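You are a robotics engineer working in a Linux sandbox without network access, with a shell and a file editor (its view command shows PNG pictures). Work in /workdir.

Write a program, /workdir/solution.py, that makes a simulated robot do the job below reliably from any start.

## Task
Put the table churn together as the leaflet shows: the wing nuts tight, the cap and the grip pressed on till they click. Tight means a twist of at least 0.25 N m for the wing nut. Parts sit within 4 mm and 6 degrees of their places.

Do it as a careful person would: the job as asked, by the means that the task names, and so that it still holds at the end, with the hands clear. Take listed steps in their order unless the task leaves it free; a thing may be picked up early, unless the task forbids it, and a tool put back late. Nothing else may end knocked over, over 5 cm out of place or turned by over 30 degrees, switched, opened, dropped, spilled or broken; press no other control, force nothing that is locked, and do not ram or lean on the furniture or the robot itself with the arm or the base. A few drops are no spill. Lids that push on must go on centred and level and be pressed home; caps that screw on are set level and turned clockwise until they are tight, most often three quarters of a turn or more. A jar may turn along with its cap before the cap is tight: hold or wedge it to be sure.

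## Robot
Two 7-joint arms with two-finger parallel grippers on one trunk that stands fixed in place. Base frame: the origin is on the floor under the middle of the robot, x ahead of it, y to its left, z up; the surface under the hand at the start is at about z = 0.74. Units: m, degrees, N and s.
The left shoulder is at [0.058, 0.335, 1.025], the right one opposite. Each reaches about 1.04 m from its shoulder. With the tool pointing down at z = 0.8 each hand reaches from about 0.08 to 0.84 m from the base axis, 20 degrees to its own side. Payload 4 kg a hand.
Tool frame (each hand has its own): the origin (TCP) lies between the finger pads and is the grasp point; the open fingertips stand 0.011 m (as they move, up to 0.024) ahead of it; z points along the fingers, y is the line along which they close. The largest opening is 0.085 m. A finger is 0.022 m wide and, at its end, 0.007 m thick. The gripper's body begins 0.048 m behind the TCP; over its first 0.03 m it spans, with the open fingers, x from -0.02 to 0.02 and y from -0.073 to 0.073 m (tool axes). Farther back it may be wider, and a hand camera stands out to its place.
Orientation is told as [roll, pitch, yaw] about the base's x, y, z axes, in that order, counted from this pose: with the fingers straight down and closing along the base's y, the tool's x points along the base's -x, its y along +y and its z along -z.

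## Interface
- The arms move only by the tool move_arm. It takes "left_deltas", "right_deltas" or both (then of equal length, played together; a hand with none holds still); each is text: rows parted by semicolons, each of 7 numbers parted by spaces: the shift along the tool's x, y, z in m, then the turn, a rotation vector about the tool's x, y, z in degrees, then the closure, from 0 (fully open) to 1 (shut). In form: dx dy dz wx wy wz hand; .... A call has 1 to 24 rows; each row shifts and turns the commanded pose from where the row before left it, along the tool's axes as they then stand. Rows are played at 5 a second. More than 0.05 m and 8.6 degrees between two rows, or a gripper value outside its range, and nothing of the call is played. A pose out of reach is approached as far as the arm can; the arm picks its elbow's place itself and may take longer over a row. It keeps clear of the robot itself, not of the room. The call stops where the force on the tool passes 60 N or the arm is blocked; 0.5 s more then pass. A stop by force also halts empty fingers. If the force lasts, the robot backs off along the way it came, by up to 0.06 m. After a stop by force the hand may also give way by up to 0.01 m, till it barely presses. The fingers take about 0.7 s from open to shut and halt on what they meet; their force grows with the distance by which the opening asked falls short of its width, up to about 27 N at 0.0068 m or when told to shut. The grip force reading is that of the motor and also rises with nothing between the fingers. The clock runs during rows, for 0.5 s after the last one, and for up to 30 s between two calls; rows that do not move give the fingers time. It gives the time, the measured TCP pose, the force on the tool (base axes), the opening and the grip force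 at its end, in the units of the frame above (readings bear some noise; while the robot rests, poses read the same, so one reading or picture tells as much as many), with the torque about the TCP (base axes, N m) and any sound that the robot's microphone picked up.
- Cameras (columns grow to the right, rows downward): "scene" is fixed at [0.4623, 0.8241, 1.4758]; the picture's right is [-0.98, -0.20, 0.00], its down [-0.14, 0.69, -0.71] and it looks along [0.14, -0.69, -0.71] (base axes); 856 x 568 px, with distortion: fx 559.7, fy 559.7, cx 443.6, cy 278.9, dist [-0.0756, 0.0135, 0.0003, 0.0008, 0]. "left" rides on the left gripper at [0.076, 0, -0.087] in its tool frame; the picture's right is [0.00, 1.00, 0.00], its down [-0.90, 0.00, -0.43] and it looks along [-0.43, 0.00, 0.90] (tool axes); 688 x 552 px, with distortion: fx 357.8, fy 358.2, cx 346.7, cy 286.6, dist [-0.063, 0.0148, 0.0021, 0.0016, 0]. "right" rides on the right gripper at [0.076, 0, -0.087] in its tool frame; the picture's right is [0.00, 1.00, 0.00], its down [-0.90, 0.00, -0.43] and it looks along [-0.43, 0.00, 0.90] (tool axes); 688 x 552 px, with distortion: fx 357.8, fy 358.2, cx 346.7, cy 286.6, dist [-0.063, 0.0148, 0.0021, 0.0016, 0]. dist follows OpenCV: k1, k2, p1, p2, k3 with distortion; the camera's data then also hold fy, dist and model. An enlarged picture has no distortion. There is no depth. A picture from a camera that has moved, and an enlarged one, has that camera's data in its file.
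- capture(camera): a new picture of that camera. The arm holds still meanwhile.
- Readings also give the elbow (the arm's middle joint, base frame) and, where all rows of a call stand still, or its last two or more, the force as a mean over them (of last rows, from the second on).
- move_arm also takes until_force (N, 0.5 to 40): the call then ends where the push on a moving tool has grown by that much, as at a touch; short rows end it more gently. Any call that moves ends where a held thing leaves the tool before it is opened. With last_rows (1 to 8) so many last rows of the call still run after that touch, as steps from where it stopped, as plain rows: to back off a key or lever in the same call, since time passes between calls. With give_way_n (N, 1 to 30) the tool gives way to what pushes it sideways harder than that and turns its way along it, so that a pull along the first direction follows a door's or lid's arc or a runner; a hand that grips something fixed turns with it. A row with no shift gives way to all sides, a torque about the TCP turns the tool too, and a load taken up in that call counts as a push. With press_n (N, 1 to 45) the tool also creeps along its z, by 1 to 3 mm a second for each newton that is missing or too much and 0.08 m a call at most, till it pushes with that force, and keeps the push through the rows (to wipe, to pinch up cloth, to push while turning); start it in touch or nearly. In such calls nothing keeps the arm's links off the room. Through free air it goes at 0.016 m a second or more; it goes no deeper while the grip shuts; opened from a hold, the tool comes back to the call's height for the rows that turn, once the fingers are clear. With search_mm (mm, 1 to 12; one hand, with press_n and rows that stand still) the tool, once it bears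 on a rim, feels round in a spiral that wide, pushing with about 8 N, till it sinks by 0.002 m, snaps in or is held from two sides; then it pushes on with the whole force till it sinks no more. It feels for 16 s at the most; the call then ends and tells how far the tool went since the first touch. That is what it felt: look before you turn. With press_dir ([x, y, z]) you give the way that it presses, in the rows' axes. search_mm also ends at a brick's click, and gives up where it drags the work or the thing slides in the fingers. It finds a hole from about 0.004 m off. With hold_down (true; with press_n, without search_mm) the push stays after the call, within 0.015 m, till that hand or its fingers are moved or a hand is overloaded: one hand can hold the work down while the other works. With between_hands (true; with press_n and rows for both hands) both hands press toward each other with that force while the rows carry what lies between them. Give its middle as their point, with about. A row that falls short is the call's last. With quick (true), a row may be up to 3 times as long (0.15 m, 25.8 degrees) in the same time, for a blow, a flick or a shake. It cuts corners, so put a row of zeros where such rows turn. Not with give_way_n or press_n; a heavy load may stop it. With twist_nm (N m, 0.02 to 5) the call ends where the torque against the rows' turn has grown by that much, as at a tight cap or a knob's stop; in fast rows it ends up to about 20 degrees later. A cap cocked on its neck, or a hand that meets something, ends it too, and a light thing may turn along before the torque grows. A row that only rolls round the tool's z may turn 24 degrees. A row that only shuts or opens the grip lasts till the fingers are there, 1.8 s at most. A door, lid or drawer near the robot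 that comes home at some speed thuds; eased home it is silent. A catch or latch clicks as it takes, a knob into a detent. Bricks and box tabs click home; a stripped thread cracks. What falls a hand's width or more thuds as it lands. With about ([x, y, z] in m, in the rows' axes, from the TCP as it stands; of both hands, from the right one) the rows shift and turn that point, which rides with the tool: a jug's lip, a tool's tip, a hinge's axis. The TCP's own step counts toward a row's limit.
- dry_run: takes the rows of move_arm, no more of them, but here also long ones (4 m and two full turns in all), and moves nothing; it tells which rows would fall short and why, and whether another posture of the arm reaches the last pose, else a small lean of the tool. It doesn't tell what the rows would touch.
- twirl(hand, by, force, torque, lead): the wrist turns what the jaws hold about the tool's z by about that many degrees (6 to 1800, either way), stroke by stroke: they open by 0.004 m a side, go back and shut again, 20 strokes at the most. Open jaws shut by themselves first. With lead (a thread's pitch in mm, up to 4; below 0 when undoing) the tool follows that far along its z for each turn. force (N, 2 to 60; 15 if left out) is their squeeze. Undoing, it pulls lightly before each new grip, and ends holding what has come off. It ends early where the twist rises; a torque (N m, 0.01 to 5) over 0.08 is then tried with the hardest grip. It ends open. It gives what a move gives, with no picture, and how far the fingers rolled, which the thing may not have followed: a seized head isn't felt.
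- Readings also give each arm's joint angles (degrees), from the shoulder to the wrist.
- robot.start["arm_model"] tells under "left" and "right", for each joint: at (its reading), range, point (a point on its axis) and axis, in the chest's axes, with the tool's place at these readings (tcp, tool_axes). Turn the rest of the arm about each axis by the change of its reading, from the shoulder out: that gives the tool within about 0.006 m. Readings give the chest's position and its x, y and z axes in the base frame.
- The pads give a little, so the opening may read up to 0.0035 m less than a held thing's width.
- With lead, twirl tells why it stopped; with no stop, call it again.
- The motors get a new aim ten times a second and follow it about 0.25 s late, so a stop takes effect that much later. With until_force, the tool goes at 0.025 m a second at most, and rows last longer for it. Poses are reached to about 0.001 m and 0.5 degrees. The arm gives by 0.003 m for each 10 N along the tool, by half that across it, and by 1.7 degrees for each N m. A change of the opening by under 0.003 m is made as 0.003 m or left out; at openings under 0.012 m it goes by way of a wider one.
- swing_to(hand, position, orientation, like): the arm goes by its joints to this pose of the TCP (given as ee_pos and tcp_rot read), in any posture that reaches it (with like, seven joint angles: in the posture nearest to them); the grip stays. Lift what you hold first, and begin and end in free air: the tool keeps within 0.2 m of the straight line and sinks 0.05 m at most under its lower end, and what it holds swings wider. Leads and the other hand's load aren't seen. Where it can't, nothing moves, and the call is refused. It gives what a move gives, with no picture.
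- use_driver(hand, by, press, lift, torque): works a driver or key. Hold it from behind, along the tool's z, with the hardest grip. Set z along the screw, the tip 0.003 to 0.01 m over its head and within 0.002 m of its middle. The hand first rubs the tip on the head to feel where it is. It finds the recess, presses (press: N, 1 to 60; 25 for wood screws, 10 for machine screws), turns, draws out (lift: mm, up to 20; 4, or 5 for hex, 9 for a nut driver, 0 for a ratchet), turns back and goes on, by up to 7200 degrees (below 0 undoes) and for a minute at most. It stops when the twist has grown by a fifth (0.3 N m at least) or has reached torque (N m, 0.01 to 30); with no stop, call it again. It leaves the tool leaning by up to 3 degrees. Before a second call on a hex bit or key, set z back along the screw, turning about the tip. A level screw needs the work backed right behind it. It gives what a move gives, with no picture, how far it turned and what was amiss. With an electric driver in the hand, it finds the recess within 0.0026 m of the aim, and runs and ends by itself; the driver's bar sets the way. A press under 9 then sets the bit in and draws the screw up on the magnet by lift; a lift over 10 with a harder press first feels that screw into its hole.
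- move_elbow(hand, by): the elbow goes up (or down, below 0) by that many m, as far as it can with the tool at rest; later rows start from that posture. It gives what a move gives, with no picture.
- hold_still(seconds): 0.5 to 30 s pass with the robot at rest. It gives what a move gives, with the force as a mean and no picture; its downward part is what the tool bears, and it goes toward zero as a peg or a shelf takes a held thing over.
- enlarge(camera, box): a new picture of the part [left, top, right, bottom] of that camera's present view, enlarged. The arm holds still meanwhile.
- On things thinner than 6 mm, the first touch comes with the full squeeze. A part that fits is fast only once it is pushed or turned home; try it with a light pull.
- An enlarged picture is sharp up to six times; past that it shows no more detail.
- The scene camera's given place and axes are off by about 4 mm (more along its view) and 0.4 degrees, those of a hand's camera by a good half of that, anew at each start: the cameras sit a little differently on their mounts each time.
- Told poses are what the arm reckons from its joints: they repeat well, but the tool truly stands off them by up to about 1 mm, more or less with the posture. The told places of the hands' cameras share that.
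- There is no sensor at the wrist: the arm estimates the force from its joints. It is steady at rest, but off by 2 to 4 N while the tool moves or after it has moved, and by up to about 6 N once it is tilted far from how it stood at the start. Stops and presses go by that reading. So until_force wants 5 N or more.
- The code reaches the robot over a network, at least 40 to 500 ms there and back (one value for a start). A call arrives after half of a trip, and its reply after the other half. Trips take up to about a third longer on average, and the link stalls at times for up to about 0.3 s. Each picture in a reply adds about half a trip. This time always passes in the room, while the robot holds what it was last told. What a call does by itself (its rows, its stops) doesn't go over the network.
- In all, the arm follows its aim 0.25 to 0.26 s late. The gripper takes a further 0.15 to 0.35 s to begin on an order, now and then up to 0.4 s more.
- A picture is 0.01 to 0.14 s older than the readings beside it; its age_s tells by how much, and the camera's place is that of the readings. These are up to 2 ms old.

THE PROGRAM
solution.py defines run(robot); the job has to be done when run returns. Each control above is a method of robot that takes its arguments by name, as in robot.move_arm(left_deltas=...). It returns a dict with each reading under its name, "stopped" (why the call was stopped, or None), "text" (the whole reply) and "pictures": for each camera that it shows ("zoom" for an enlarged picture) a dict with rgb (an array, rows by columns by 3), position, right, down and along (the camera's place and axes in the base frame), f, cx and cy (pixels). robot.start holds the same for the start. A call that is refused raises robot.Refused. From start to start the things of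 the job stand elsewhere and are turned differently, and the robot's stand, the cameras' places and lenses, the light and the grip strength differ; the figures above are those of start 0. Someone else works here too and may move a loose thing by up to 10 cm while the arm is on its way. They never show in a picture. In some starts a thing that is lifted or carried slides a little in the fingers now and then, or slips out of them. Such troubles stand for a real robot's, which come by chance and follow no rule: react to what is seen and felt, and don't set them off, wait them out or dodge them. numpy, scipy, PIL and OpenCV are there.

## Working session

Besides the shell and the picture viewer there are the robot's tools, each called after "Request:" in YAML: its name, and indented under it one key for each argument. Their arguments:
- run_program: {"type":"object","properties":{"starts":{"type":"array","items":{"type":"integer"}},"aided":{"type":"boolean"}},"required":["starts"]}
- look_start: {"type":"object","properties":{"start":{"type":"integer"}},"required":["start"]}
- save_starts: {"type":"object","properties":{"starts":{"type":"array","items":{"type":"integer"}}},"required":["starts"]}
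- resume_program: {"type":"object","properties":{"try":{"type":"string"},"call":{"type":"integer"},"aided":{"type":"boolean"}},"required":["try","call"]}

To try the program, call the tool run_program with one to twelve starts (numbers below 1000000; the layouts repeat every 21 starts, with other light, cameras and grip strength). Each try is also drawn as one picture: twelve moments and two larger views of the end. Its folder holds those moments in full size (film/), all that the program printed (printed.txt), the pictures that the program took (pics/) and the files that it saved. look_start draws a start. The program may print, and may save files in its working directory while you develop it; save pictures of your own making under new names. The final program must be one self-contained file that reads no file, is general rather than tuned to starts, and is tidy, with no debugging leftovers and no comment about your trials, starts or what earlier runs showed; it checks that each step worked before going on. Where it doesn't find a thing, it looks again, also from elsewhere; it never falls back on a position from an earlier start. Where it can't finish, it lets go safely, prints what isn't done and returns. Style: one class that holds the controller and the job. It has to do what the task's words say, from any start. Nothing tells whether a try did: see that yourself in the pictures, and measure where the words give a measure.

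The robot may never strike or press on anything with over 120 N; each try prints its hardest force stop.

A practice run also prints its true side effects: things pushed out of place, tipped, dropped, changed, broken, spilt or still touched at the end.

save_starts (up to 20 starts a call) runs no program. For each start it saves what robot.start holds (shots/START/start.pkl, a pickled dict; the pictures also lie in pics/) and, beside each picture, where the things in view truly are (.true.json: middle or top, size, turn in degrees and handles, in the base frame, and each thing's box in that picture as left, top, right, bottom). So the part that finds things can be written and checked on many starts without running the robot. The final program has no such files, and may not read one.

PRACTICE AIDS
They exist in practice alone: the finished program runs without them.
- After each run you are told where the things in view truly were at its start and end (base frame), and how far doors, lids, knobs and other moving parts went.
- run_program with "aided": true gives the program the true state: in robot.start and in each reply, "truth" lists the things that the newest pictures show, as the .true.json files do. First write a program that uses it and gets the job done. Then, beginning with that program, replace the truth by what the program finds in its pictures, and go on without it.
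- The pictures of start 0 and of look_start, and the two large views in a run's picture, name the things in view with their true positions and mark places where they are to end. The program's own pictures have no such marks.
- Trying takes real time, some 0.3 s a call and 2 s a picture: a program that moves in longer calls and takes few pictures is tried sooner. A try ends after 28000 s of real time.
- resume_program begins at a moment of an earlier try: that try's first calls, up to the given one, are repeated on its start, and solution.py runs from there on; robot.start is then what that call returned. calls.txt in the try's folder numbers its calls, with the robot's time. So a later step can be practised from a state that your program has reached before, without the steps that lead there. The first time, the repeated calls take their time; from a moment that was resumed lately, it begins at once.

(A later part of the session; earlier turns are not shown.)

View /workdir/view/a.png

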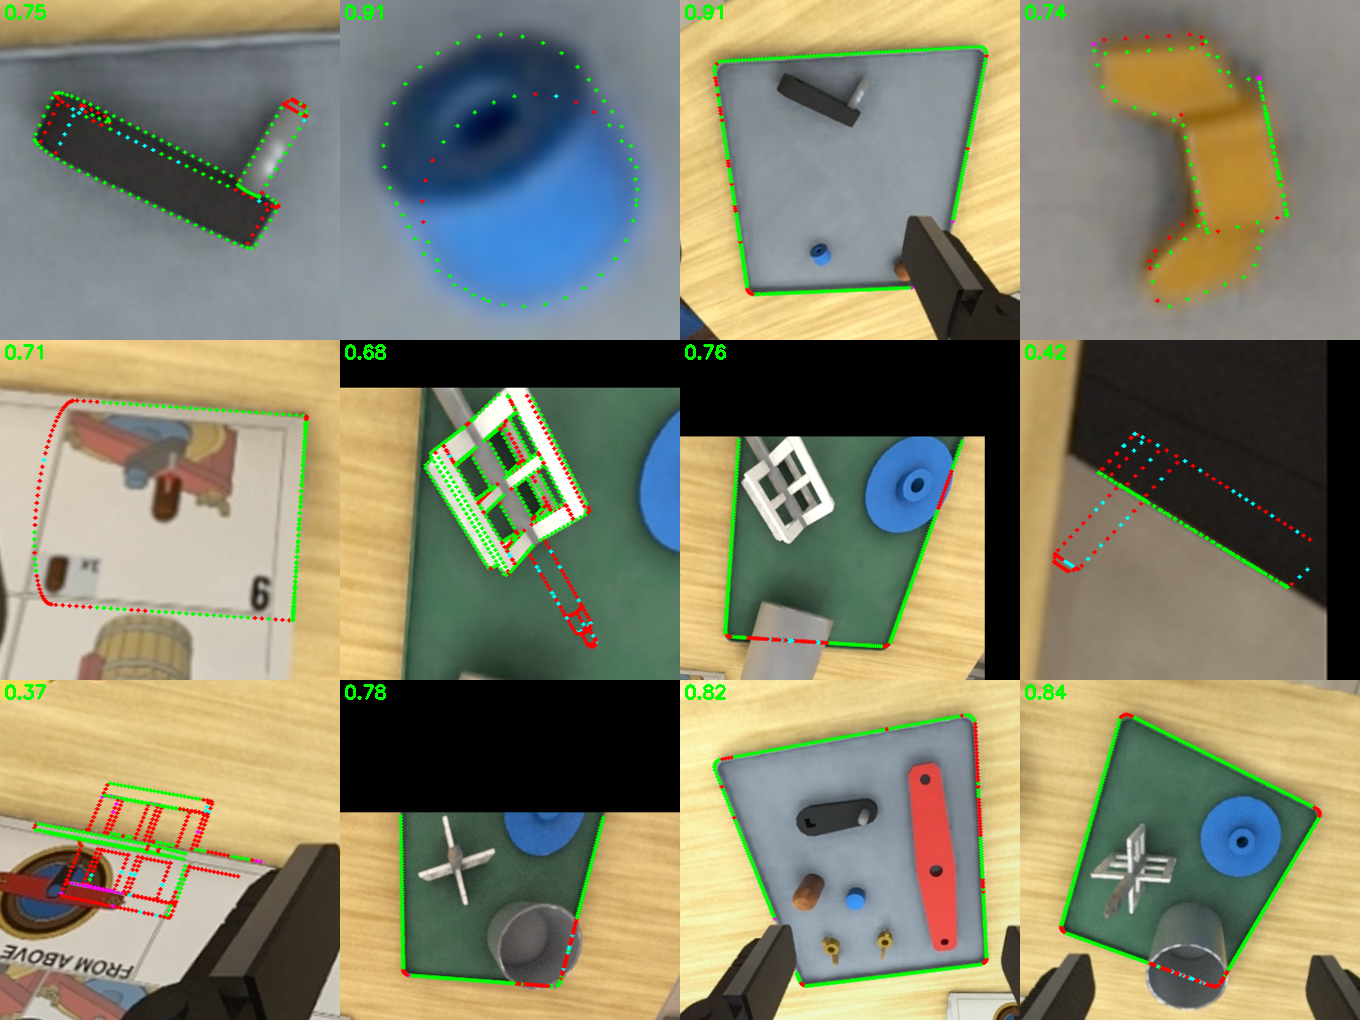

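```bash
cd /workdir && wc -l src/*.py && cat src/a_geometry.py src/b_parts.py
```

```text
  157 src/a_geometry.py
  234 src/b_parts.py
  289 src/c_vision.py
  899 src/d_job.py
 1579 total
"""Puts the table churn together in the order of its leaflet.

Each part is found by fitting a model of its edges to the hand cameras' pictures. It is measured
again in the fingers, lowered onto its measured place till it is felt, and checked by sight.
"""
from functools import lru_cache
from itertools import product
from operator import itemgetter
from types import SimpleNamespace as Record

import cv2
import numpy as np
from scipy.spatial import ConvexHull, cKDTree
from scipy.spatial.transform import Rotation


# ---------------------------------------------------------------- poses

def frame(place=(0, 0, 0), yaw=0.0, pitch=0.0, roll=0.0):
    """A 4 x 4 pose from a place and angles in degrees."""
    pose = np.eye(4)
    pose[:3, :3] = Rotation.from_euler("xyz", [roll, pitch, yaw], degrees=True).as_matrix()
    pose[:3, 3] = place
    return pose


def nudge(step):
    """The pose that shifts by step[:3] (m) and turns by the rotation vector step[3:] (rad)."""
    pose = np.eye(4)
    pose[:3, :3] = Rotation.from_rotvec(step[3:]).as_matrix()
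    pose[:3, 3] = step[:3]
    return pose


def carry(pose, points):
    return np.asarray(points) @ pose[:3, :3].T + pose[:3, 3]


def heading(pose):
    """The yaw of a part or a tool, taken from its y axis."""
    return np.degrees(np.arctan2(-pose[0, 1], pose[1, 1]))


def lean(pose):
    """Degrees by which a part's axis is off the vertical."""
    return np.degrees(np.arccos(np.clip(pose[2, 2], -1, 1)))


def raised(pose, height):
    return frame((0, 0, height)) @ pose


def apart(pose, other):
    return np.linalg.norm(pose[:2, 3] - other[:2, 3])


def alike(pose, other, distance, degrees):
    change = inv(pose) @ other
    return np.linalg.norm(change[:3, 3]) < distance and np.trace(change[:3, :3]) > 1 + 2 * np.cos(np.radians(degrees))


def wrap(angle, period=360):
    return (angle + period / 2) % period - period / 2


def grid(step, *halves):
    axes = [np.arange(-round(half / step), round(half / step) + 1) * step for half in halves]
    return np.stack(np.meshgrid(*axes, indexing="ij"), axis=-1).reshape(-1, len(halves))


inv, first = np.linalg.inv, itemgetter(0)
DOWN = np.diag([-1.0, 1.0, -1.0, 1.0])


# ---------------------------------------------------------------- shapes

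COLOURS = ("red", "blue", "yellow", "brass", "brown", "black", "steel", "wood", "tray")


def circle(radius, z, x=0.0, sides=32, start=0.0):
    angles = np.radians(start) + np.arange(sides) * 2 * np.pi / sides
    return np.c_[x + radius * np.cos(angles), radius * np.sin(angles), np.full(sides, z)]


def edge_rows(a, b, face1, face2):
    """Points along an edge, each with its stretch of the edge and the normals of both faces."""
    count = int(np.ceil(np.linalg.norm(b - a) / 0.003))
    return [np.r_[a + (b - a) * (k + 0.5) / count, (b - a) / count, face1, face2] for k in range(count)]


def solid(colour, corners, bore=0.0):
    """A convex piece (corners in mm). One can look into it within bore mm of its axis."""
    corners = np.asarray(corners, float) / 1000
    hull = ConvexHull(corners)
    normals, rows = hull.equations[:, :3], []
    for face, (ends, neighbours) in enumerate(zip(hull.simplices, hull.neighbors)):
        for k, other in enumerate(neighbours):
            if other > face and normals[face] @ normals[other] < 0.99999:
                rows += edge_rows(*corners[np.delete(ends, k)], normals[face], normals[other])
    planes = np.unique(hull.equations.round(7), axis=0)
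    return Record(colour=colour, rows=np.array(rows), corners=corners, planes=planes, bore=bore / 1000)


def lathe(colour, *profile, x=0.0, bore=0.0):
    """A turned piece from (radius, height) pairs in mm."""
    return solid(colour, np.vstack([circle(radius, z, x) for radius, z in profile]), bore)


def block(colour, xs, ys, zs):
    return solid(colour, [(x, y, z) for x in xs for y in ys for z in zs])


def hole(colour, outline, up=1):
    """The rim of a hole (outline in mm) in a face that looks up or, with up = -1, down."""
    outline, rows = outline / 1000, []
    for a, b in zip(outline, np.roll(outline, -1, axis=0)):
        inward = outline.mean(axis=0) - (a + b) / 2
        rows += edge_rows(a, b, [0, 0, up], inward / np.linalg.norm(inward))
    return Record(colour=colour, rows=np.array(rows), planes=None, bore=0.0)


def shape(*pieces):
    rows = np.vstack([piece.rows for piece in pieces])
    return Record(rows=rows, points=rows[:, :3], middle=rows[:, :3].mean(axis=0), size=np.linalg.norm(np.ptp(rows[:, :3], axis=0)),
                  colours=np.concatenate([[COLOURS.index(piece.colour)] * len(piece.rows) for piece in pieces]),
                  solids=[piece for piece in pieces if piece.planes is not None])


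def hidden(points, eye, bodies):
    """Which points the (shape, pose) bodies hide from the eye."""
    covered = np.zeros(len(points), bool)
    for model, pose in bodies:
        back = inv(pose)
        start = carry(back, eye)
        rays = carry(back, points) - start
        for piece in model.solids:
            gap = piece.planes[:, :3] @ start + piece.planes[:, 3] + 0.00015
            rate = rays @ piece.planes[:, :3].T
            reach = -gap / np.where(np.abs(rate) < 1e-12, 1e-12, rate)
            enter = np.where(rate < 0, reach, 0).max(axis=1)
            leave = np.where(rate >= 0, reach, 1).min(axis=1)
            entry = start + rays * enter[:, None]
            looks_in = (np.hypot(*entry[:, :2].T) < piece.bore) & (leave >= 1)
            covered |= (enter < np.minimum(leave, 1)) & ~looks_in
    return covered


def lowest(model, pose):
    return carry(pose, model.points)[:, 2].min()


def plate(colour, corners, zs):
    return solid(colour, [(x, y, z) for x, y, *_ in corners for z in zs])


def square(half, z):
    return circle(half * 2 ** 0.5, z, sides=4, start=45)


def fingertip(opening):
    """How far the fingertips stand ahead of the TCP."""
    return 0.024 - 0.013 * ((opening - 0.01) / 0.075) ** 2


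@lru_cache(maxsize=None)
def gripper(millimetres):
    """The fingers, their links and the palm in the tool frame, a little oversize."""
    tip, half = fingertip(millimetres / 1000) * 1000, millimetres / 2
    pieces = [block("black", (-33, 33), (-30, 30), (-85, -63))]
    for side in (1, -1):
        pad = [(x, half + y, tip - z) for x in (-11.8, 11.8) for y, z in ((-0.8, -0.5), (8, -0.5), (14, 16), (14, 40), (-0.8, 40))]
        link = [(x, half + y, tip - z) for x in (-15, 15) for y, z in ((4, 34), (14, 33), (33, 54))]
        link += [(x, y, z) for x in (-21, 21) for y, z in ((half + 1, tip - 46), (4, -72), (half + 34, -80))]
        pieces += [solid("black", np.array(corners) * [1, side, 1]) for corners in (pad, link)]
    return shape(*pieces)


WRIST_AND_CAMERA = shape(lathe("black", (55, -365), (45, -75)), block("black", (40, 102), (-28, 28), (-125, -62)))


def clearance(points, tool, *openings):
    """How near (m) the hand comes to the points with its fingers at any of these openings; below 0 they are in it."""
    points = carry(inv(tool), points)
    points = points[np.hypot(*points[:, :2].T) < 0.12]
    near = points[(np.abs(points[:, 0]) < 0.045) & (points[:, 2] > -0.095)]
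    tests = [(piece, points[points[:, 2] < -0.05]) for piece in WRIST_AND_CAMERA.solids]
    tests += [(piece, near) for opening in openings for piece in gripper(round(opening * 1000)).solids]
    return min((some @ piece.planes[:, :3].T + piece.planes[:, 3]).max(axis=1).min(initial=1.0) for piece, some in tests)


# ---------------------------------------------------------------- the churn

def vanes(xs, zs):
    return [block("steel", xs, (-1.9, 1.9), zs), block("steel", (-1.9, 1.9), xs, zs)]


def stud(x, foot):
    return lathe("steel", (4, foot), (4, 167.6), (3, 170), x=x)


def bridge(foot):
    corners = [(a * x, b * y) for x, y in ((106, 9), (100, 14), (7, 19.8)) for a in (1, -1) for b in (1, -1)]
    holes = [hole("red", circle(radius, foot + 14, x)) for radius, x in ((6.9, 0), (4.75, 93), (4.75, -93))]
    return plate("red", corners, (foot, foot + 14)), *holes


def tray_outline(inset, z):
    corner = circle(9 - inset, z, sides=12, start=15)
    return corner + np.sign(corner) * [111, 131, 0]


TUB = (lathe("yellow", (72, 0), (81, 115), bore=72), hole("yellow", circle(71.9, 115)),
       lathe("steel", (53, 29.3), (53, 29.6), bore=46.5), hole("steel", circle(46.5, 29.6)),
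       *[block("red", (side * 79.2, side * 102.4), (-10.4, 10.4), (74, 142.5)) for side in (1, -1)],
       stud(93, 142.5), stud(-93, 142.5))
SHAFT_END = (solid("steel", np.vstack([square(4.3, 134), square(4.3, 148.5), square(3, 151)])),
             lathe("steel", (3, 151), (3, 161.5), (1.5, 164)))
SHAPES = {
    "tub": shape(*TUB),
    "bridged tub": shape(*TUB, *bridge(142)),
    "can": shape(lathe("steel", (44.9, 0), (44.9, 105), bore=41.9), hole("steel", circle(41.9, 105))),
    "dasher": shape(lathe("steel", (6, 0), (6, 134)), *SHAFT_END, *vanes((-30.8, 30.8), (0, 12.7)),
                    *vanes((-30.8, 30.8), (36.6, 43.8)), *vanes((-30.8, 30.8), (68.6, 79.8)),
                    *vanes((30.8, 39.8), (0, 79.8)), *vanes((-39.8, -30.8), (0, 79.8))),
    "lid": shape(lathe("blue", (40, 0), (41, 8)), lathe("blue", (46.9, 8), (46.9, 11)),
                 lathe("blue", (14.9, 11), (14.9, 27)), hole("blue", circle(6.9, 27))),
    "bridge": shape(*bridge(0)),
    "nut": shape(lathe("brass", (9, 0), (9, 10.5)), hole("brass", circle(4.4, 10.5)), hole("brass", circle(4.4, 0), -1),
                 *[solid("brass", [(side * x, y, z) for y in (2, -2) for x, z in
                                   ((7, 2.2), (16.5, 6), (18.9, 19.3), (12.9, 19.3), (7, 10.5))]) for side in (1, -1)]),
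    "crank": shape(plate("black", np.vstack([circle(14, 0, sides=12), circle(11, 0, 55, sides=12)]), (0, 15)),
                   hole("black", square(4.65, 15)), hole("black", square(4.65, 0), -1),
                   lathe("steel", (4, 15), (4, 42.8), (2.5, 45), x=55)),
    "cap": shape(lathe("blue", (11, 0), (11, 12), (10.2, 14.7), (5, 16)), hole("blue", circle(3.3, 0), -1)),
    "grip": shape(lathe("brown", (12.5, 0), (12.5, 34.5), (11.8, 39.5), (10.2, 43), (7.5, 46)), hole("brown", circle(4.4, 0), -1)),
    "tray": shape(solid("tray", np.vstack([tray_outline(2, 0), tray_outline(0, 12)]))),
    "tray rim": shape(hole("tray", tray_outline(0, 14)), hole("tray", tray_outline(4, 14))),
    "stud": shape(stud(0, 156)),
    "shaft end": shape(*SHAFT_END),
}


def hold(width, bite, opening, pinches):
    """A way to take a part: its width there, how far the fingertips reach past the pinch, and how wide they come down.

    pinches are frames in the part whose y axis is the line along which the fingers close."""
    return Record(width=width, bite=bite, opening=opening, pinches=pinches)


def across(z, turns=range(0, 360, 15), x=0.0, offsets=(0,)):
    return [frame((x, 0, z), turn) @ frame((0, offset, 0)) for turn in turns for offset in offsets]


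def endways(z, *xs):
    return [frame((x, 0, z), roll=roll) for x in xs for roll in (90, -90)]


def part(model, hand, period, step, seat=0.0, entry=0.02, proud=0.003, rights=0, falls=(), holds=()):
    """period: the turn after which it looks the same (0 if round); step: the grid it is sought on.
    seat: its foot above the table when fitted; entry: from how far above that it is lowered gently;
    proud: how far above its seat it may come to rest when it is set on.
    rights: the lean from which it falls back upright; falls: the ways it may lie other than upright.
    holds: the ways to take it; it is fitted with the first."""
    return Record(model=SHAPES[model], hand=hand, period=period, step=step, seat=seat, entry=entry, proud=proud,
                  rights=rights, falls=falls, holds=holds)


CAN_WALL, TUB_WALL = 0.0434, 0.0765
CRANK_THROW = 0.055
ON_SIDE, ON_EDGE, ON_HEAD = frame(pitch=90), frame(roll=90), frame(pitch=180)
NUT = part("nut", "right", 180, 0.002, 0.156, 0.02, 0.0095, 35,
           [ON_EDGE @ frame(yaw=15), ON_EDGE @ frame(yaw=-15), frame(roll=128)],
           [hold(0.018, 0.003, 0.036, across(0.006, (0, 180))), hold(0.037, 0.0105, 0.052, across(0.017, (90, 270))),
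            hold(0.0175, 0.004, 0.034, endways(0.009, 0))])
PARTS = {
    "tub": part("tub", "left", 180, 0.006),
    "left tray": part("tray", "left", 180, 0.01),
    "right tray": part("tray", "right", 180, 0.01),
    "can": part("can", "left", 0, 0.004, 0.014, 0.028, 0.003, 25, [ON_SIDE, ON_HEAD],
                [hold(0.0045, 0.014, 0.03, across(0.091, offsets=(CAN_WALL, -CAN_WALL))), hold(0.084, -0.013, 0.085, across(0.06))]),
    "dasher": part("dasher", "left", 90, 0.004, 0.018, 0.108, 0.003, 14, [ON_SIDE @ frame(yaw=45)],
                   [hold(0.012, 0.012, 0.04, across(0.12))]),
    "lid": part("lid", "left", 0, 0.005, 0.111, 0.077, 0.003, 65, [ON_HEAD],
                [hold(0.0298, 0.006, 0.055, across(0.02)), hold(0.081, 0.004, 0.085, across(0.003))]),
    "bridge": part("bridge", "right", 180, 0.005, 0.142, 0.046, 0.003, 60, [ON_EDGE],
                   [hold(0.0396, 0.004, 0.062, across(0.007, (0, 180))), hold(0.014, 0.002, 0.034, endways(0.007, 0.022, -0.022)),
                    hold(0.036, 0.004, 0.056, across(0.007, (0, 180), 0.045) + across(0.007, (0, 180), -0.045))]),
    "first nut": NUT,
    "second nut": NUT,
    "crank": part("crank", "right", 360, 0.003, 0.156, 0.032, 0.003, 42, [ON_EDGE, frame(roll=-90), frame(pitch=-157)],
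                  [hold(0.028, 0.004, 0.046, across(0.007, (0, 180))), hold(0.008, 0.006, 0.028, across(0.032, x=CRANK_THROW)),
                   hold(0.026, 0.004, 0.044, across(0.007, (0, 180), 0.028)), hold(0.015, 0.002, 0.034, endways(0.0075, 0.025))]),
    "cap": part("cap", "right", 0, 0.003, 0.171, 0.018, 0.006, 35, [ON_SIDE, ON_HEAD],
                [hold(0.022, 0.005, 0.04, across(0.009)), hold(0.016, 0.003, 0.032, endways(0.008, 0))]),
    "grip": part("grip", "right", 0, 0.003, 0.171, 0.036, 0.006, 12, [ON_SIDE],
                 [hold(0.025, 0.008, 0.043, across(0.028)), hold(0.046, 0.003, 0.062, endways(0.023, 0))]),
}
LEAFLET = ("can", "dasher", "lid", "bridge", "first nut", "second nut", "crank", "cap", "grip")
STUD_AT = {"first nut": 0.093, "second nut": -0.093}
PUSH_FITS = ("cap", "grip")
CRANK_PLAY = 6        # degrees that the crank turns before the dasher follows
THREAD_PITCH = 0.0012
TIGHT = 0.25          # N m
TABLE, TRAY_FLOOR = 0.74, 0.744
UPPER_ARM, FOREARM = 0.421, 0.3145
ARM = 0.722           # from the shoulder to the wrist, at ease
HAND = 0.3095         # from the wrist to the TCP
GIVE = 0.0007         # m that the arm gives for each newton of push
SHOULDERS = {"left": np.array([0.058, 0.335, 1.025]), "right": np.array([0.058, -0.335, 1.025])}
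POSTURE = [-25, 25, -15, 85, 10, 75, 140]
SIDES = {"left": 1, "right": -1}
OTHER = {"left": "right", "right": "left"}


@lru_cache(maxsize=None)
def rests(name, propped=0):
    """For each way that a part may lie, its poses at all turns, with its middle above the origin.

    propped tells by how many degrees something under it may tilt it."""
    spec, groups = PARTS[name], []
    turn_step = min(15, np.degrees(5 * spec.step / spec.model.size))
    for way in (frame(), *spec.falls):
        period = spec.period if abs(way[2, 2]) > 0.99 else 360
        ways = [frame(pitch=pitch, roll=roll) @ way for pitch, roll in grid(turn_step, propped, propped)]
        ways = [frame((*-carry(way, spec.model.middle)[:2], -lowest(spec.model, way))) @ way for way in ways]
        groups.append([frame(yaw=turn) @ way for turn in np.arange(0, max(period, 1), turn_step) for way in ways])
    return groups


# ---------------------------------------------------------------- grasps

PITCHES = range(-45, 81, 5)    # at which the hand works near the table; below 0 its camera hangs low
TILTS = [(pitch, roll, frame(pitch=pitch, roll=roll) @ DOWN) for pitch in PITCHES for roll in (0, -40, 40)]
ROOMY = [(0, 0, 1)]            # grasps set aside and up (m), with that share of the usual play in the opening
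NARROW = [(0, 0, 0.5)]
SQUEEZED = [(aside, up, 0.5) for aside in (0, -0.005, 0.005) for up in (0, 0.004, 0.008)]
HOPELESS = 6                   # the cost at which a grasp is not worth a try


def crowding(room, wanted):
    """The cost of having less room (m) than is wanted, which grows fast once there is none."""
    return 0.6 * max(0.0, 1 - room / wanted) + 600 * max(0.0, -room)


def hold_height(name):
    """The TCP's height over the foot of an upright part that is held for fitting."""
    usual = PARTS[name].holds[0]
    return usual.pinches[0][2, 3] - usual.bite + fingertip(usual.width)


def level_pinches(pose, hold):
    """The pinches on a part that are nearest to level: (place, yaw, pitch, skew, its pose once the fingers level it)."""
    pinches = [pose @ pinch for pinch in hold.pinches]
    limit = min(0.45, min(abs(pinch[2, 1]) for pinch in pinches) + 0.1)
    for pinch in pinches:
        if abs(pinch[2, 1]) < limit:
            yaw, skew, pitch = Rotation.from_matrix(pinch[:3, :3]).as_euler("ZXY", degrees=True)
            yield pinch[:3, 3], yaw, pitch, skew, frame(pinch[:3, 3], yaw, pitch) @ inv(pinch) @ pose


def grasps(name, pose, holds, slants, variants):
    """The ways to close the fingers on a part at this pose, slanted to its pinches by each of these angles."""
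    model = PARTS[name].model
    floor, points = lowest(model, pose) - 0.0015, carry(pose, model.points)
    for hold in holds:
        fingers, tip = gripper(round(hold.width * 1000)), fingertip(hold.width)
        for (place, yaw, pitch, skew, levelled), slant, (aside, up, play) in product(level_pinches(pose, hold), slants, variants):
            if not PITCHES[0] <= wrap(pitch + slant) <= PITCHES[-1]:
                continue
            tool = frame(place, yaw, pitch + slant) @ DOWN @ frame((aside, 0, hold.bite - tip))
            tool = raised(tool, up + max(0.0, floor - lowest(fingers, tool)))
            off, _, ahead = carry(inv(tool), place)
            shallow, opening = hold.bite - tip + ahead, hold.width + play * (hold.opening - hold.width)
            if abs(off) < 0.0095 and shallow < max(0.0041, hold.bite - 0.001) and clearance(points, tool, opening) > -0.0028:
                cost = 80 * shallow + 30 * abs(off) + abs(skew) / 40 + (1 - play) / 2
                yield Record(name=name, hold=hold, opening=opening, tool=tool, in_hand=inv(tool) @ levelled, cost=cost)


def landing(grasp):
    """(cost, tool pose) for setting a held part down with its middle over the origin.

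    It is to stand or fall upright if the hand can tilt that far, else to lie on its side."""
    spec, ups = PARTS[grasp.name], np.array([tool[2, :3] for _, _, tool in TILTS])
    foot, fingers, wrist = ((points @ ups.T).min(axis=0) for points in (
        carry(grasp.in_hand, spec.model.points), gripper(round(grasp.opening * 1000)).points, WRIST_AND_CAMERA.points))
    low, tilt = np.minimum(foot, fingers), np.degrees(np.arccos(np.clip(ups @ grasp.in_hand[:3, 2], -1, 1)))
    costs = (np.where(tilt < spec.rights, 0.6 * tilt / spec.rights, 2 + np.abs(tilt - 90) / 45) + 60 * (foot - low)
             + 150 * np.maximum(0, low + 0.016 - wrist) + [abs(pitch) / 300 + abs(roll) / 60 for pitch, roll, _ in TILTS])
    best = costs.argmin()
    tool = TILTS[best][2]
    return costs[best], frame((*-carry(tool @ grasp.in_hand, spec.model.middle)[:2], -low[best])) @ tool
```

```bash
cd /workdir && cat src/c_vision.py
```

```text
# ---------------------------------------------------------------- pictures

HINTED, FOUND, CLEAR = 0.28, 0.45, 0.68    # shares of a model's edges that a picture bears out
LEVEL, ANY_WAY = (9, 9, 2, 0.01, 0.01, 9), (7, 7, 5, 4, 4, 9)


def edge_field(image):
    """Per pixel the squared colour gradient as a complex number (twice its angle), and its energy."""
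    soft = cv2.GaussianBlur(image, (0, 0), 0.9)
    slope = (cv2.Sobel(soft, cv2.CV_32F, 1, 0) + 1j * cv2.Sobel(soft, cv2.CV_32F, 0, 1)) / 8
    return (slope ** 2).sum(axis=2), (np.abs(slope) ** 2).sum(axis=2)


def colour_maps(image):
    """How well each pixel fits each of COLOURS, from 0 to 1."""
    hue, saturation, value = cv2.split(cv2.cvtColor(cv2.GaussianBlur(image, (0, 0), 0.7) / 255, cv2.COLOR_RGB2HSV))

    def ramp(values, none, full):
        return np.clip((values - none) / (full - none), 0, 1)

    def tint(middle, width, pale, full):
        off = np.abs((hue - middle + 180) % 360 - 180)
        return ramp(off, width + 8, width) * ramp(saturation, pale, full)

    wood = np.maximum(tint(42, 13, 0.27, 0.45), tint(48, 13, 0.04, 0.22) * ramp(value, 0.85, 0.95))
    return np.stack([tint(2, 11, 0.3, 0.6), tint(215, 18, 0.33, 0.55), tint(47, 11, 0.3, 0.6), tint(40, 8, 0.3, 0.7),
                     tint(17, 9, 0.15, 0.55), ramp(value, 0.3, 0.18), ramp(saturation, 0.6, 0.25) * ramp(value, 0.08, 0.17),
                     wood, 1 - wood])


def make_view(picture, tool, opening):
    """A picture without distortion, with the camera's pose and the gripper that stands in it."""
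    rgb = np.ascontiguousarray(picture["rgb"])
    lens = np.array([[picture["f"], 0, picture["cx"]], [0, picture.get("fy", picture["f"]), picture["cy"]], [0, 0, 1]])
    if np.any(picture.get("dist", 0)):
        rgb = cv2.undistort(rgb, lens, np.array(picture["dist"], float))
    camera = np.eye(4)
    camera[:3] = np.c_[picture["right"], picture["down"], picture["along"], picture["position"]]
    image = rgb.astype(np.float32)
    field = edge_field(image)[0]
    return Record(image=image, lens=lens, tool=tool, mount=inv(tool) @ camera, camera=camera,
                  edges=np.dstack([field.real, field.imag]), bodies=[(gripper(round(opening * 1000)), tool)], levels={})


def mount_frame(view):
    """The tool's axes at the camera's place: the frame in which the camera's mount is corrected."""
    return view.tool @ frame(view.mount[:3, 3])


def correct(view, mount_error):
    pivot = mount_frame(view)
    view.camera = pivot @ nudge(mount_error) @ inv(pivot) @ view.tool @ view.mount
    return view


def project(view, points):
    """Pixels as complex numbers, column + i row."""
    local = (points - view.camera[:3, 3]) @ view.camera[:3, :3] @ view.lens.T
    return (local[..., 0] + 1j * local[..., 1]) / np.maximum(local[..., 2], 1e-3)


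def inside(view, pixels, margin=2):
    height, width = view.image.shape[:2]
    return ((pixels.real > margin) & (pixels.real < width - 1 - margin)
            & (pixels.imag > margin) & (pixels.imag < height - 1 - margin))


def outline(view, model, pose, others=()):
    """The model's edges as they would show: points, pixels, outward normals, weights and colours."""
    points = carry(pose, model.points)
    along, face1, face2 = (model.rows[:, k:k + 3] @ pose[:3, :3].T for k in (3, 6, 9))
    sight = view.camera[:3, 3] - points
    front1, front2 = (face1 * sight).sum(axis=1) > 0, (face2 * sight).sum(axis=1) > 0
    sharp = (face1 * face2).sum(axis=1) < 0.9
    keep = np.flatnonzero((front1 != front2) | (sharp & front1))
    keep = keep[~hidden(points[keep], view.camera[:3, 3], [(model, pose), *others])]
    points, pixels = points[keep], project(view, points[keep])
    stretch = project(view, points + along[keep]) - pixels
    normals = 1j * stretch / (np.abs(stretch) + 1e-9)
    outward = project(view, points + 1e-4 * (face1 + face2)[keep]) - pixels
    normals *= np.where((outward * normals.conj()).real < 0, -1, 1)
    return Record(points=points, pixels=pixels, normals=normals, colours=model.colours[keep],
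                  weights=np.minimum(np.abs(stretch), 8) * np.where((front1 != front2)[keep], 1, 0.5))


def pick(record, keep):
    return Record(**{name: values[keep] for name, values in vars(record).items()})


def edge_offsets(view, seen, reach):
    """How far along each normal the picture's edge lies (pixels), and how clear it is (0 to 1)."""
    steps = np.arange(-reach - 0.5, reach + 0.75, 0.5)
    spots = seen.pixels[:, None] + seen.normals[:, None] * steps
    field = cv2.remap(view.edges, spots.real.astype(np.float32), spots.imag.astype(np.float32), cv2.INTER_LINEAR) @ [1, 1j]
    strength = np.sqrt(np.maximum((field * seen.normals[:, None].conj() ** 2).real, 0))
    middle = strength[:, 1:-1]
    peaks = (middle >= strength[:, :-2]) & (middle >= strength[:, 2:])
    merit = peaks * np.log1p(middle / 2) * np.exp(-(steps[1:-1] / reach) ** 2)
    best, index = merit.argmax(axis=1) + 1, np.arange(len(merit))
    before, top, after = (strength[index, np.clip(best + k, 0, len(steps) - 1)] for k in (-2, 0, 2))
    fraction = np.clip((before - after) / np.minimum(2 * (before + after - 2 * top), -1e-6), -0.5, 0.5)
    return steps[best] + fraction, peaks.any(axis=1) * top ** 2 / (top ** 2 + 2.5 ** 2)


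def slopes(view, seen, pivot):
    """Pixels that each edge point moves along its normal per unit shift and turn of the pivot frame."""
    axes, arms = pivot[:3, :3], seen.points - pivot[:3, 3]
    per_shift = np.stack([((project(view, seen.points + 1e-5 * axis) - seen.pixels) * seen.normals.conj()).real / 1e-5
                          for axis in np.eye(3)], axis=1)
    return np.c_[per_shift @ axes, np.cross(arms, per_shift) @ axes]


def level(view, shrink):
    """The view shrunk by a whole factor, with its colours and a broad edge field for searching."""
    if shrink not in view.levels:
        image = cv2.resize(view.image, None, fx=1 / shrink, fy=1 / shrink, interpolation=cv2.INTER_AREA)
        lens = np.array([[1, 0, 0.5 - shrink / 2], [0, 1, 0.5 - shrink / 2], [0, 0, shrink]]) @ view.lens / shrink
        field, energy = edge_field(image)
        real, imag, energy = (cv2.GaussianBlur(plane, (0, 0), 1.1) for plane in (field.real, field.imag, energy))
        small = Record(image=image, lens=lens, camera=view.camera, edges=(real + 1j * imag) / (energy + 6))
        free = np.zeros(image.shape[:2], np.uint8)
        free[1:-1, 1:-1] = 1
        for model, pose in view.bodies:
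            for piece in model.solids:
                pixels = project(small, carry(pose, piece.corners))
                cv2.fillConvexPoly(free, cv2.convexHull(np.c_[pixels.real, pixels.imag].round().astype(np.int32)), 0)
        small.colours = colour_maps(image) * free
        view.levels[shrink] = small
    view.levels[shrink].camera = view.camera
    return view.levels[shrink]


def lookup(view, pixels):
    height, width = view.image.shape[:2]
    return (np.clip(pixels.imag + 0.5, 0, height - 1).astype(int), np.clip(pixels.real + 0.5, 0, width - 1).astype(int))


def pixels_per_metre(view, point):
    return view.lens[0, 0] / max((point - view.camera[:3, 3]) @ view.camera[:3, 2], 0.03)


def visible(view, model, pose, others):
    seen = outline(view, model, pose, [*view.bodies, *others])
    return pick(seen, inside(view, seen.pixels, 4))


def match(view, model, pose, shifts, step, others):
    """For each shift of the pose, how well the model's edges lie on picture edges of the right colour."""
    seen = outline(view, model, pose) if others is None else visible(view, model, pose, others)
    if len(seen.points) < 12:
        return np.zeros(len(shifts))
    small = level(view, max(1, round(step * pixels_per_metre(view, carry(pose, model.middle)) / 2.5)))
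    total = np.cumsum(seen.weights)
    seen = pick(seen, np.searchsorted(total, (np.arange(90) + 0.5) / 90 * total[-1]))
    pixels = project(small, seen.points + shifts[:, None])
    colour = small.colours[(seen.colours, *lookup(small, pixels - 1.5 * seen.normals))]
    edge = (small.edges[lookup(small, pixels)] * seen.normals.conj() ** 2).real
    return (colour * np.maximum(edge, 0)).mean(axis=1)


def best_match(views, model, poses, shifts, step, others=None):
    """(score, pose) of the shifted pose that matches the views best.

    With others (bodies that may hide it), only what is in sight at the unshifted pose counts."""
    scores = np.mean([[match(view, model, pose, shifts, step, others) for pose in poses] for view in views], axis=0)
    turn, shift = np.unravel_index(scores.argmax(), scores.shape)
    return scores.max(), frame(shifts[shift]) @ poses[turn]


def residuals(view, model, pose, reach, others=()):
    """The visible edge points, how far off (pixels) the picture's edges lie, and the weight of each."""
    seen = visible(view, model, pose, others)
    if not len(seen.points):
        return seen, np.zeros(0), np.zeros(0)
    reach = max(2, round(reach * pixels_per_metre(view, seen.points.mean(axis=0))))
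    offsets, clear = edge_offsets(view, seen, reach)
    return seen, offsets, seen.weights / 8 * clear / (1 + (offsets / (0.35 * reach)) ** 2) ** 2


def refine(views, model, pose, pivot, leeway, others=()):
    """The pose at which the model's edges lie on those of the pictures.

    leeway tells how far it may plausibly move along (mm) and about (degrees) the pivot's axes."""
    stiffness, moved, start = 1 / np.r_[np.divide(leeway[:3], 1000), np.radians(leeway[3:])] ** 2, np.zeros(6), pose
    for reach in (0.003, 0.002, 0.0015, 0.001, 0.0007, 0.0005):
        normal, pull = np.diag(stiffness), -stiffness * moved
        for view in views:
            seen, offsets, weights = residuals(view, model, pose, reach, others)
            rates = slopes(view, seen, pivot)
            normal, pull = normal + rates.T @ (rates * weights[:, None]), pull + rates.T @ (weights * offsets)
        moved += np.linalg.solve(normal, pull)
        pose = pivot @ nudge(moved) @ inv(pivot) @ start
    return pose


def support(view, model, pose, others=()):
    """The share of the model's visible edges that the picture shows in place and in colour."""
    seen = visible(view, model, pose, others)
    if len(seen.points) < 12:
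        return 0.0
    near = max(1.0, 0.0004 * pixels_per_metre(view, seen.points.mean(axis=0)))
    offsets, clear = edge_offsets(view, seen, round(near) + 1)
    full = level(view, 1)
    colour = full.colours[(seen.colours, *lookup(full, seen.pixels - (near + 0.7) * seen.normals))]
    return float(np.average(clear * (np.abs(offsets) < near) * np.sqrt(colour), weights=seen.weights))


def in_sight(view, model, pose, others=()):
    """1 if enough of the model is in the picture and not covered, else less."""
    return min(1.0, len(visible(view, model, pose, others).points) / max(1, 0.7 * len(outline(view, model, pose).points)))


def settle(views, model, pose, pivot, span, leeway, others=()):
    """(support, pose) of the best fit near a pose; span is the range tried along (mm) and about (degrees)
    the pivot's axes before the pose is refined."""
    step = max(0.0015, max(span[:3]) / 5000)
    turn_step = np.degrees(5 * step / model.size)
    poses = [pivot @ nudge(np.r_[0, 0, 0, np.radians(turn)]) @ inv(pivot) @ pose for turn in grid(turn_step, *span[3:])]
    shifts = grid(step, *np.divide(span[:3], 1000)) @ pivot[:3, :3].T
    fits = []
    for start in (pose, best_match(views, model, poses, shifts, step, others)[1]):
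        fitted = refine(views, model, start, start @ inv(pose) @ pivot, leeway, others)
        fits.append((np.mean([support(view, model, fitted, others) for view in views]), fitted))
    return max(fits, key=first)


def settle_on_table(views, spec, pose, others=()):
    """settle for a part that is known to within its search grid; one that has toppled can also roll."""
    turn = np.degrees(3 * spec.step / spec.model.size) if spec.period or abs(pose[2, 2]) < 0.99 else 0
    span, leeway = (spec.step * 1000, spec.step * 1000, 0, 0, 0, turn), LEVEL if lean(pose) < 0.5 else ANY_WAY
    return settle(views, spec.model, pose, frame(carry(pose, spec.model.middle)), span, leeway, others)


def search(view, spec, lies, places):
    """(support, pose) of the likeliest of the places for a part, the best first.

    lies are the poses that it may have, with its middle above the origin."""
    model, small, found = spec.model, level(view, 2), []
    pixels = project(small, places + [0, 0, carry(lies[0], model.middle)[2]])
    spread = max(3, round(0.6 * model.size * pixels_per_metre(small, places.mean(axis=0))))
    presence = cv2.blur(small.colours[model.colours[0]] ** 8, (spread, spread))
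    places = places[inside(small, pixels) & (presence[lookup(small, pixels)] > 0.05)]
    cells = np.round(places[:, :2] / 0.1)
    for cell in np.unique(cells, axis=0):
        here = places[(cells == cell).all(axis=1)]
        centre = here.mean(axis=0)
        found.append(best_match([view], model, [frame(centre) @ lie for lie in lies], here - centre, spec.step))
    fits = [settle_on_table([view], spec, pose) for _, pose in sorted(found, key=first, reverse=True)[:4]]
    return sorted(((share * in_sight(view, model, pose), pose) for share, pose in fits), key=first, reverse=True)


def make_out(views, name, place, others):
    """(support, pose) of a part near a place, whichever way it lies, also where it is propped up on something.

    Of poses that fit alike, that counts which accounts for more edges."""
    spec, model, guesses, fits = PARTS[name], PARTS[name].model, [], []
    radius, reach = max(0.012, 0.2 * model.size), 3750 * spec.step
    for lies in rests(name, 13):
        for sector in np.array_split(frame(place) @ np.array(lies), 4):
            guesses.append(best_match(views, model, sector, grid(spec.step, radius, radius, 0), spec.step))
    for _, pose in sorted(guesses, key=first, reverse=True)[:6]:
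        share, pose = settle(views, model, pose, frame(carry(pose, model.middle)), (reach, reach, 6, 7, 7, 5), ANY_WAY, others)
        if lean(pose) < 12:
            flat = settle_on_table(views, spec, frame((*pose[:2, 3], place[2]), heading(pose)), others)
            share, pose = flat if flat[0] > share - 0.08 else (share, pose)
        share *= np.mean([in_sight(view, model, pose, others) for view in views])
        edges = sum(visible(view, model, pose, others).weights.sum() for view in views)
        fits.append(((share - 0.4) * edges, share, pose))
    return max(fits, key=first)[1:]


def calibrate(views, model, poses):
    """The error of the camera's mount and the model's pose, from views of it with the tool at several turns."""
    turns = np.vstack([np.c_[np.eye(2), -view.tool[:2, :2]] for view in views])
    plain = np.linalg.lstsq(turns, np.concatenate([pose[:2, 3] for pose in poses]), rcond=None)[0]
    error = np.r_[plain[2:], np.mean([pose[2, 3] for pose in poses]) - TABLE, 0, 0, 0]
    pose = frame((*plain[:2], TABLE), heading(poses[0]))
    stiffness = 1 / np.r_[[0.002] * 3, [0.003] * 3, 1, 1, 1] ** 2
    for reach in (0.003, 0.002, 0.002, 0.0015, 0.001, 0.0007, 0.0005):
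        normal, pull = np.diag(stiffness), -stiffness * np.r_[error, 0, 0, 0]
        for view in views:
            seen, offsets, weights = residuals(correct(view, error), model, pose, reach)
            rates = np.c_[-slopes(view, seen, mount_frame(view)), slopes(view, seen, pose)[:, [0, 1, 5]]]
            normal, pull = normal + rates.T @ (rates * weights[:, None]), pull + rates.T @ (weights * offsets)
        change = np.linalg.solve(normal, pull)
        error, pose = error + change[:6], pose @ nudge(np.r_[change[6:8], 0, 0, 0, change[8]])
    return error, pose
```

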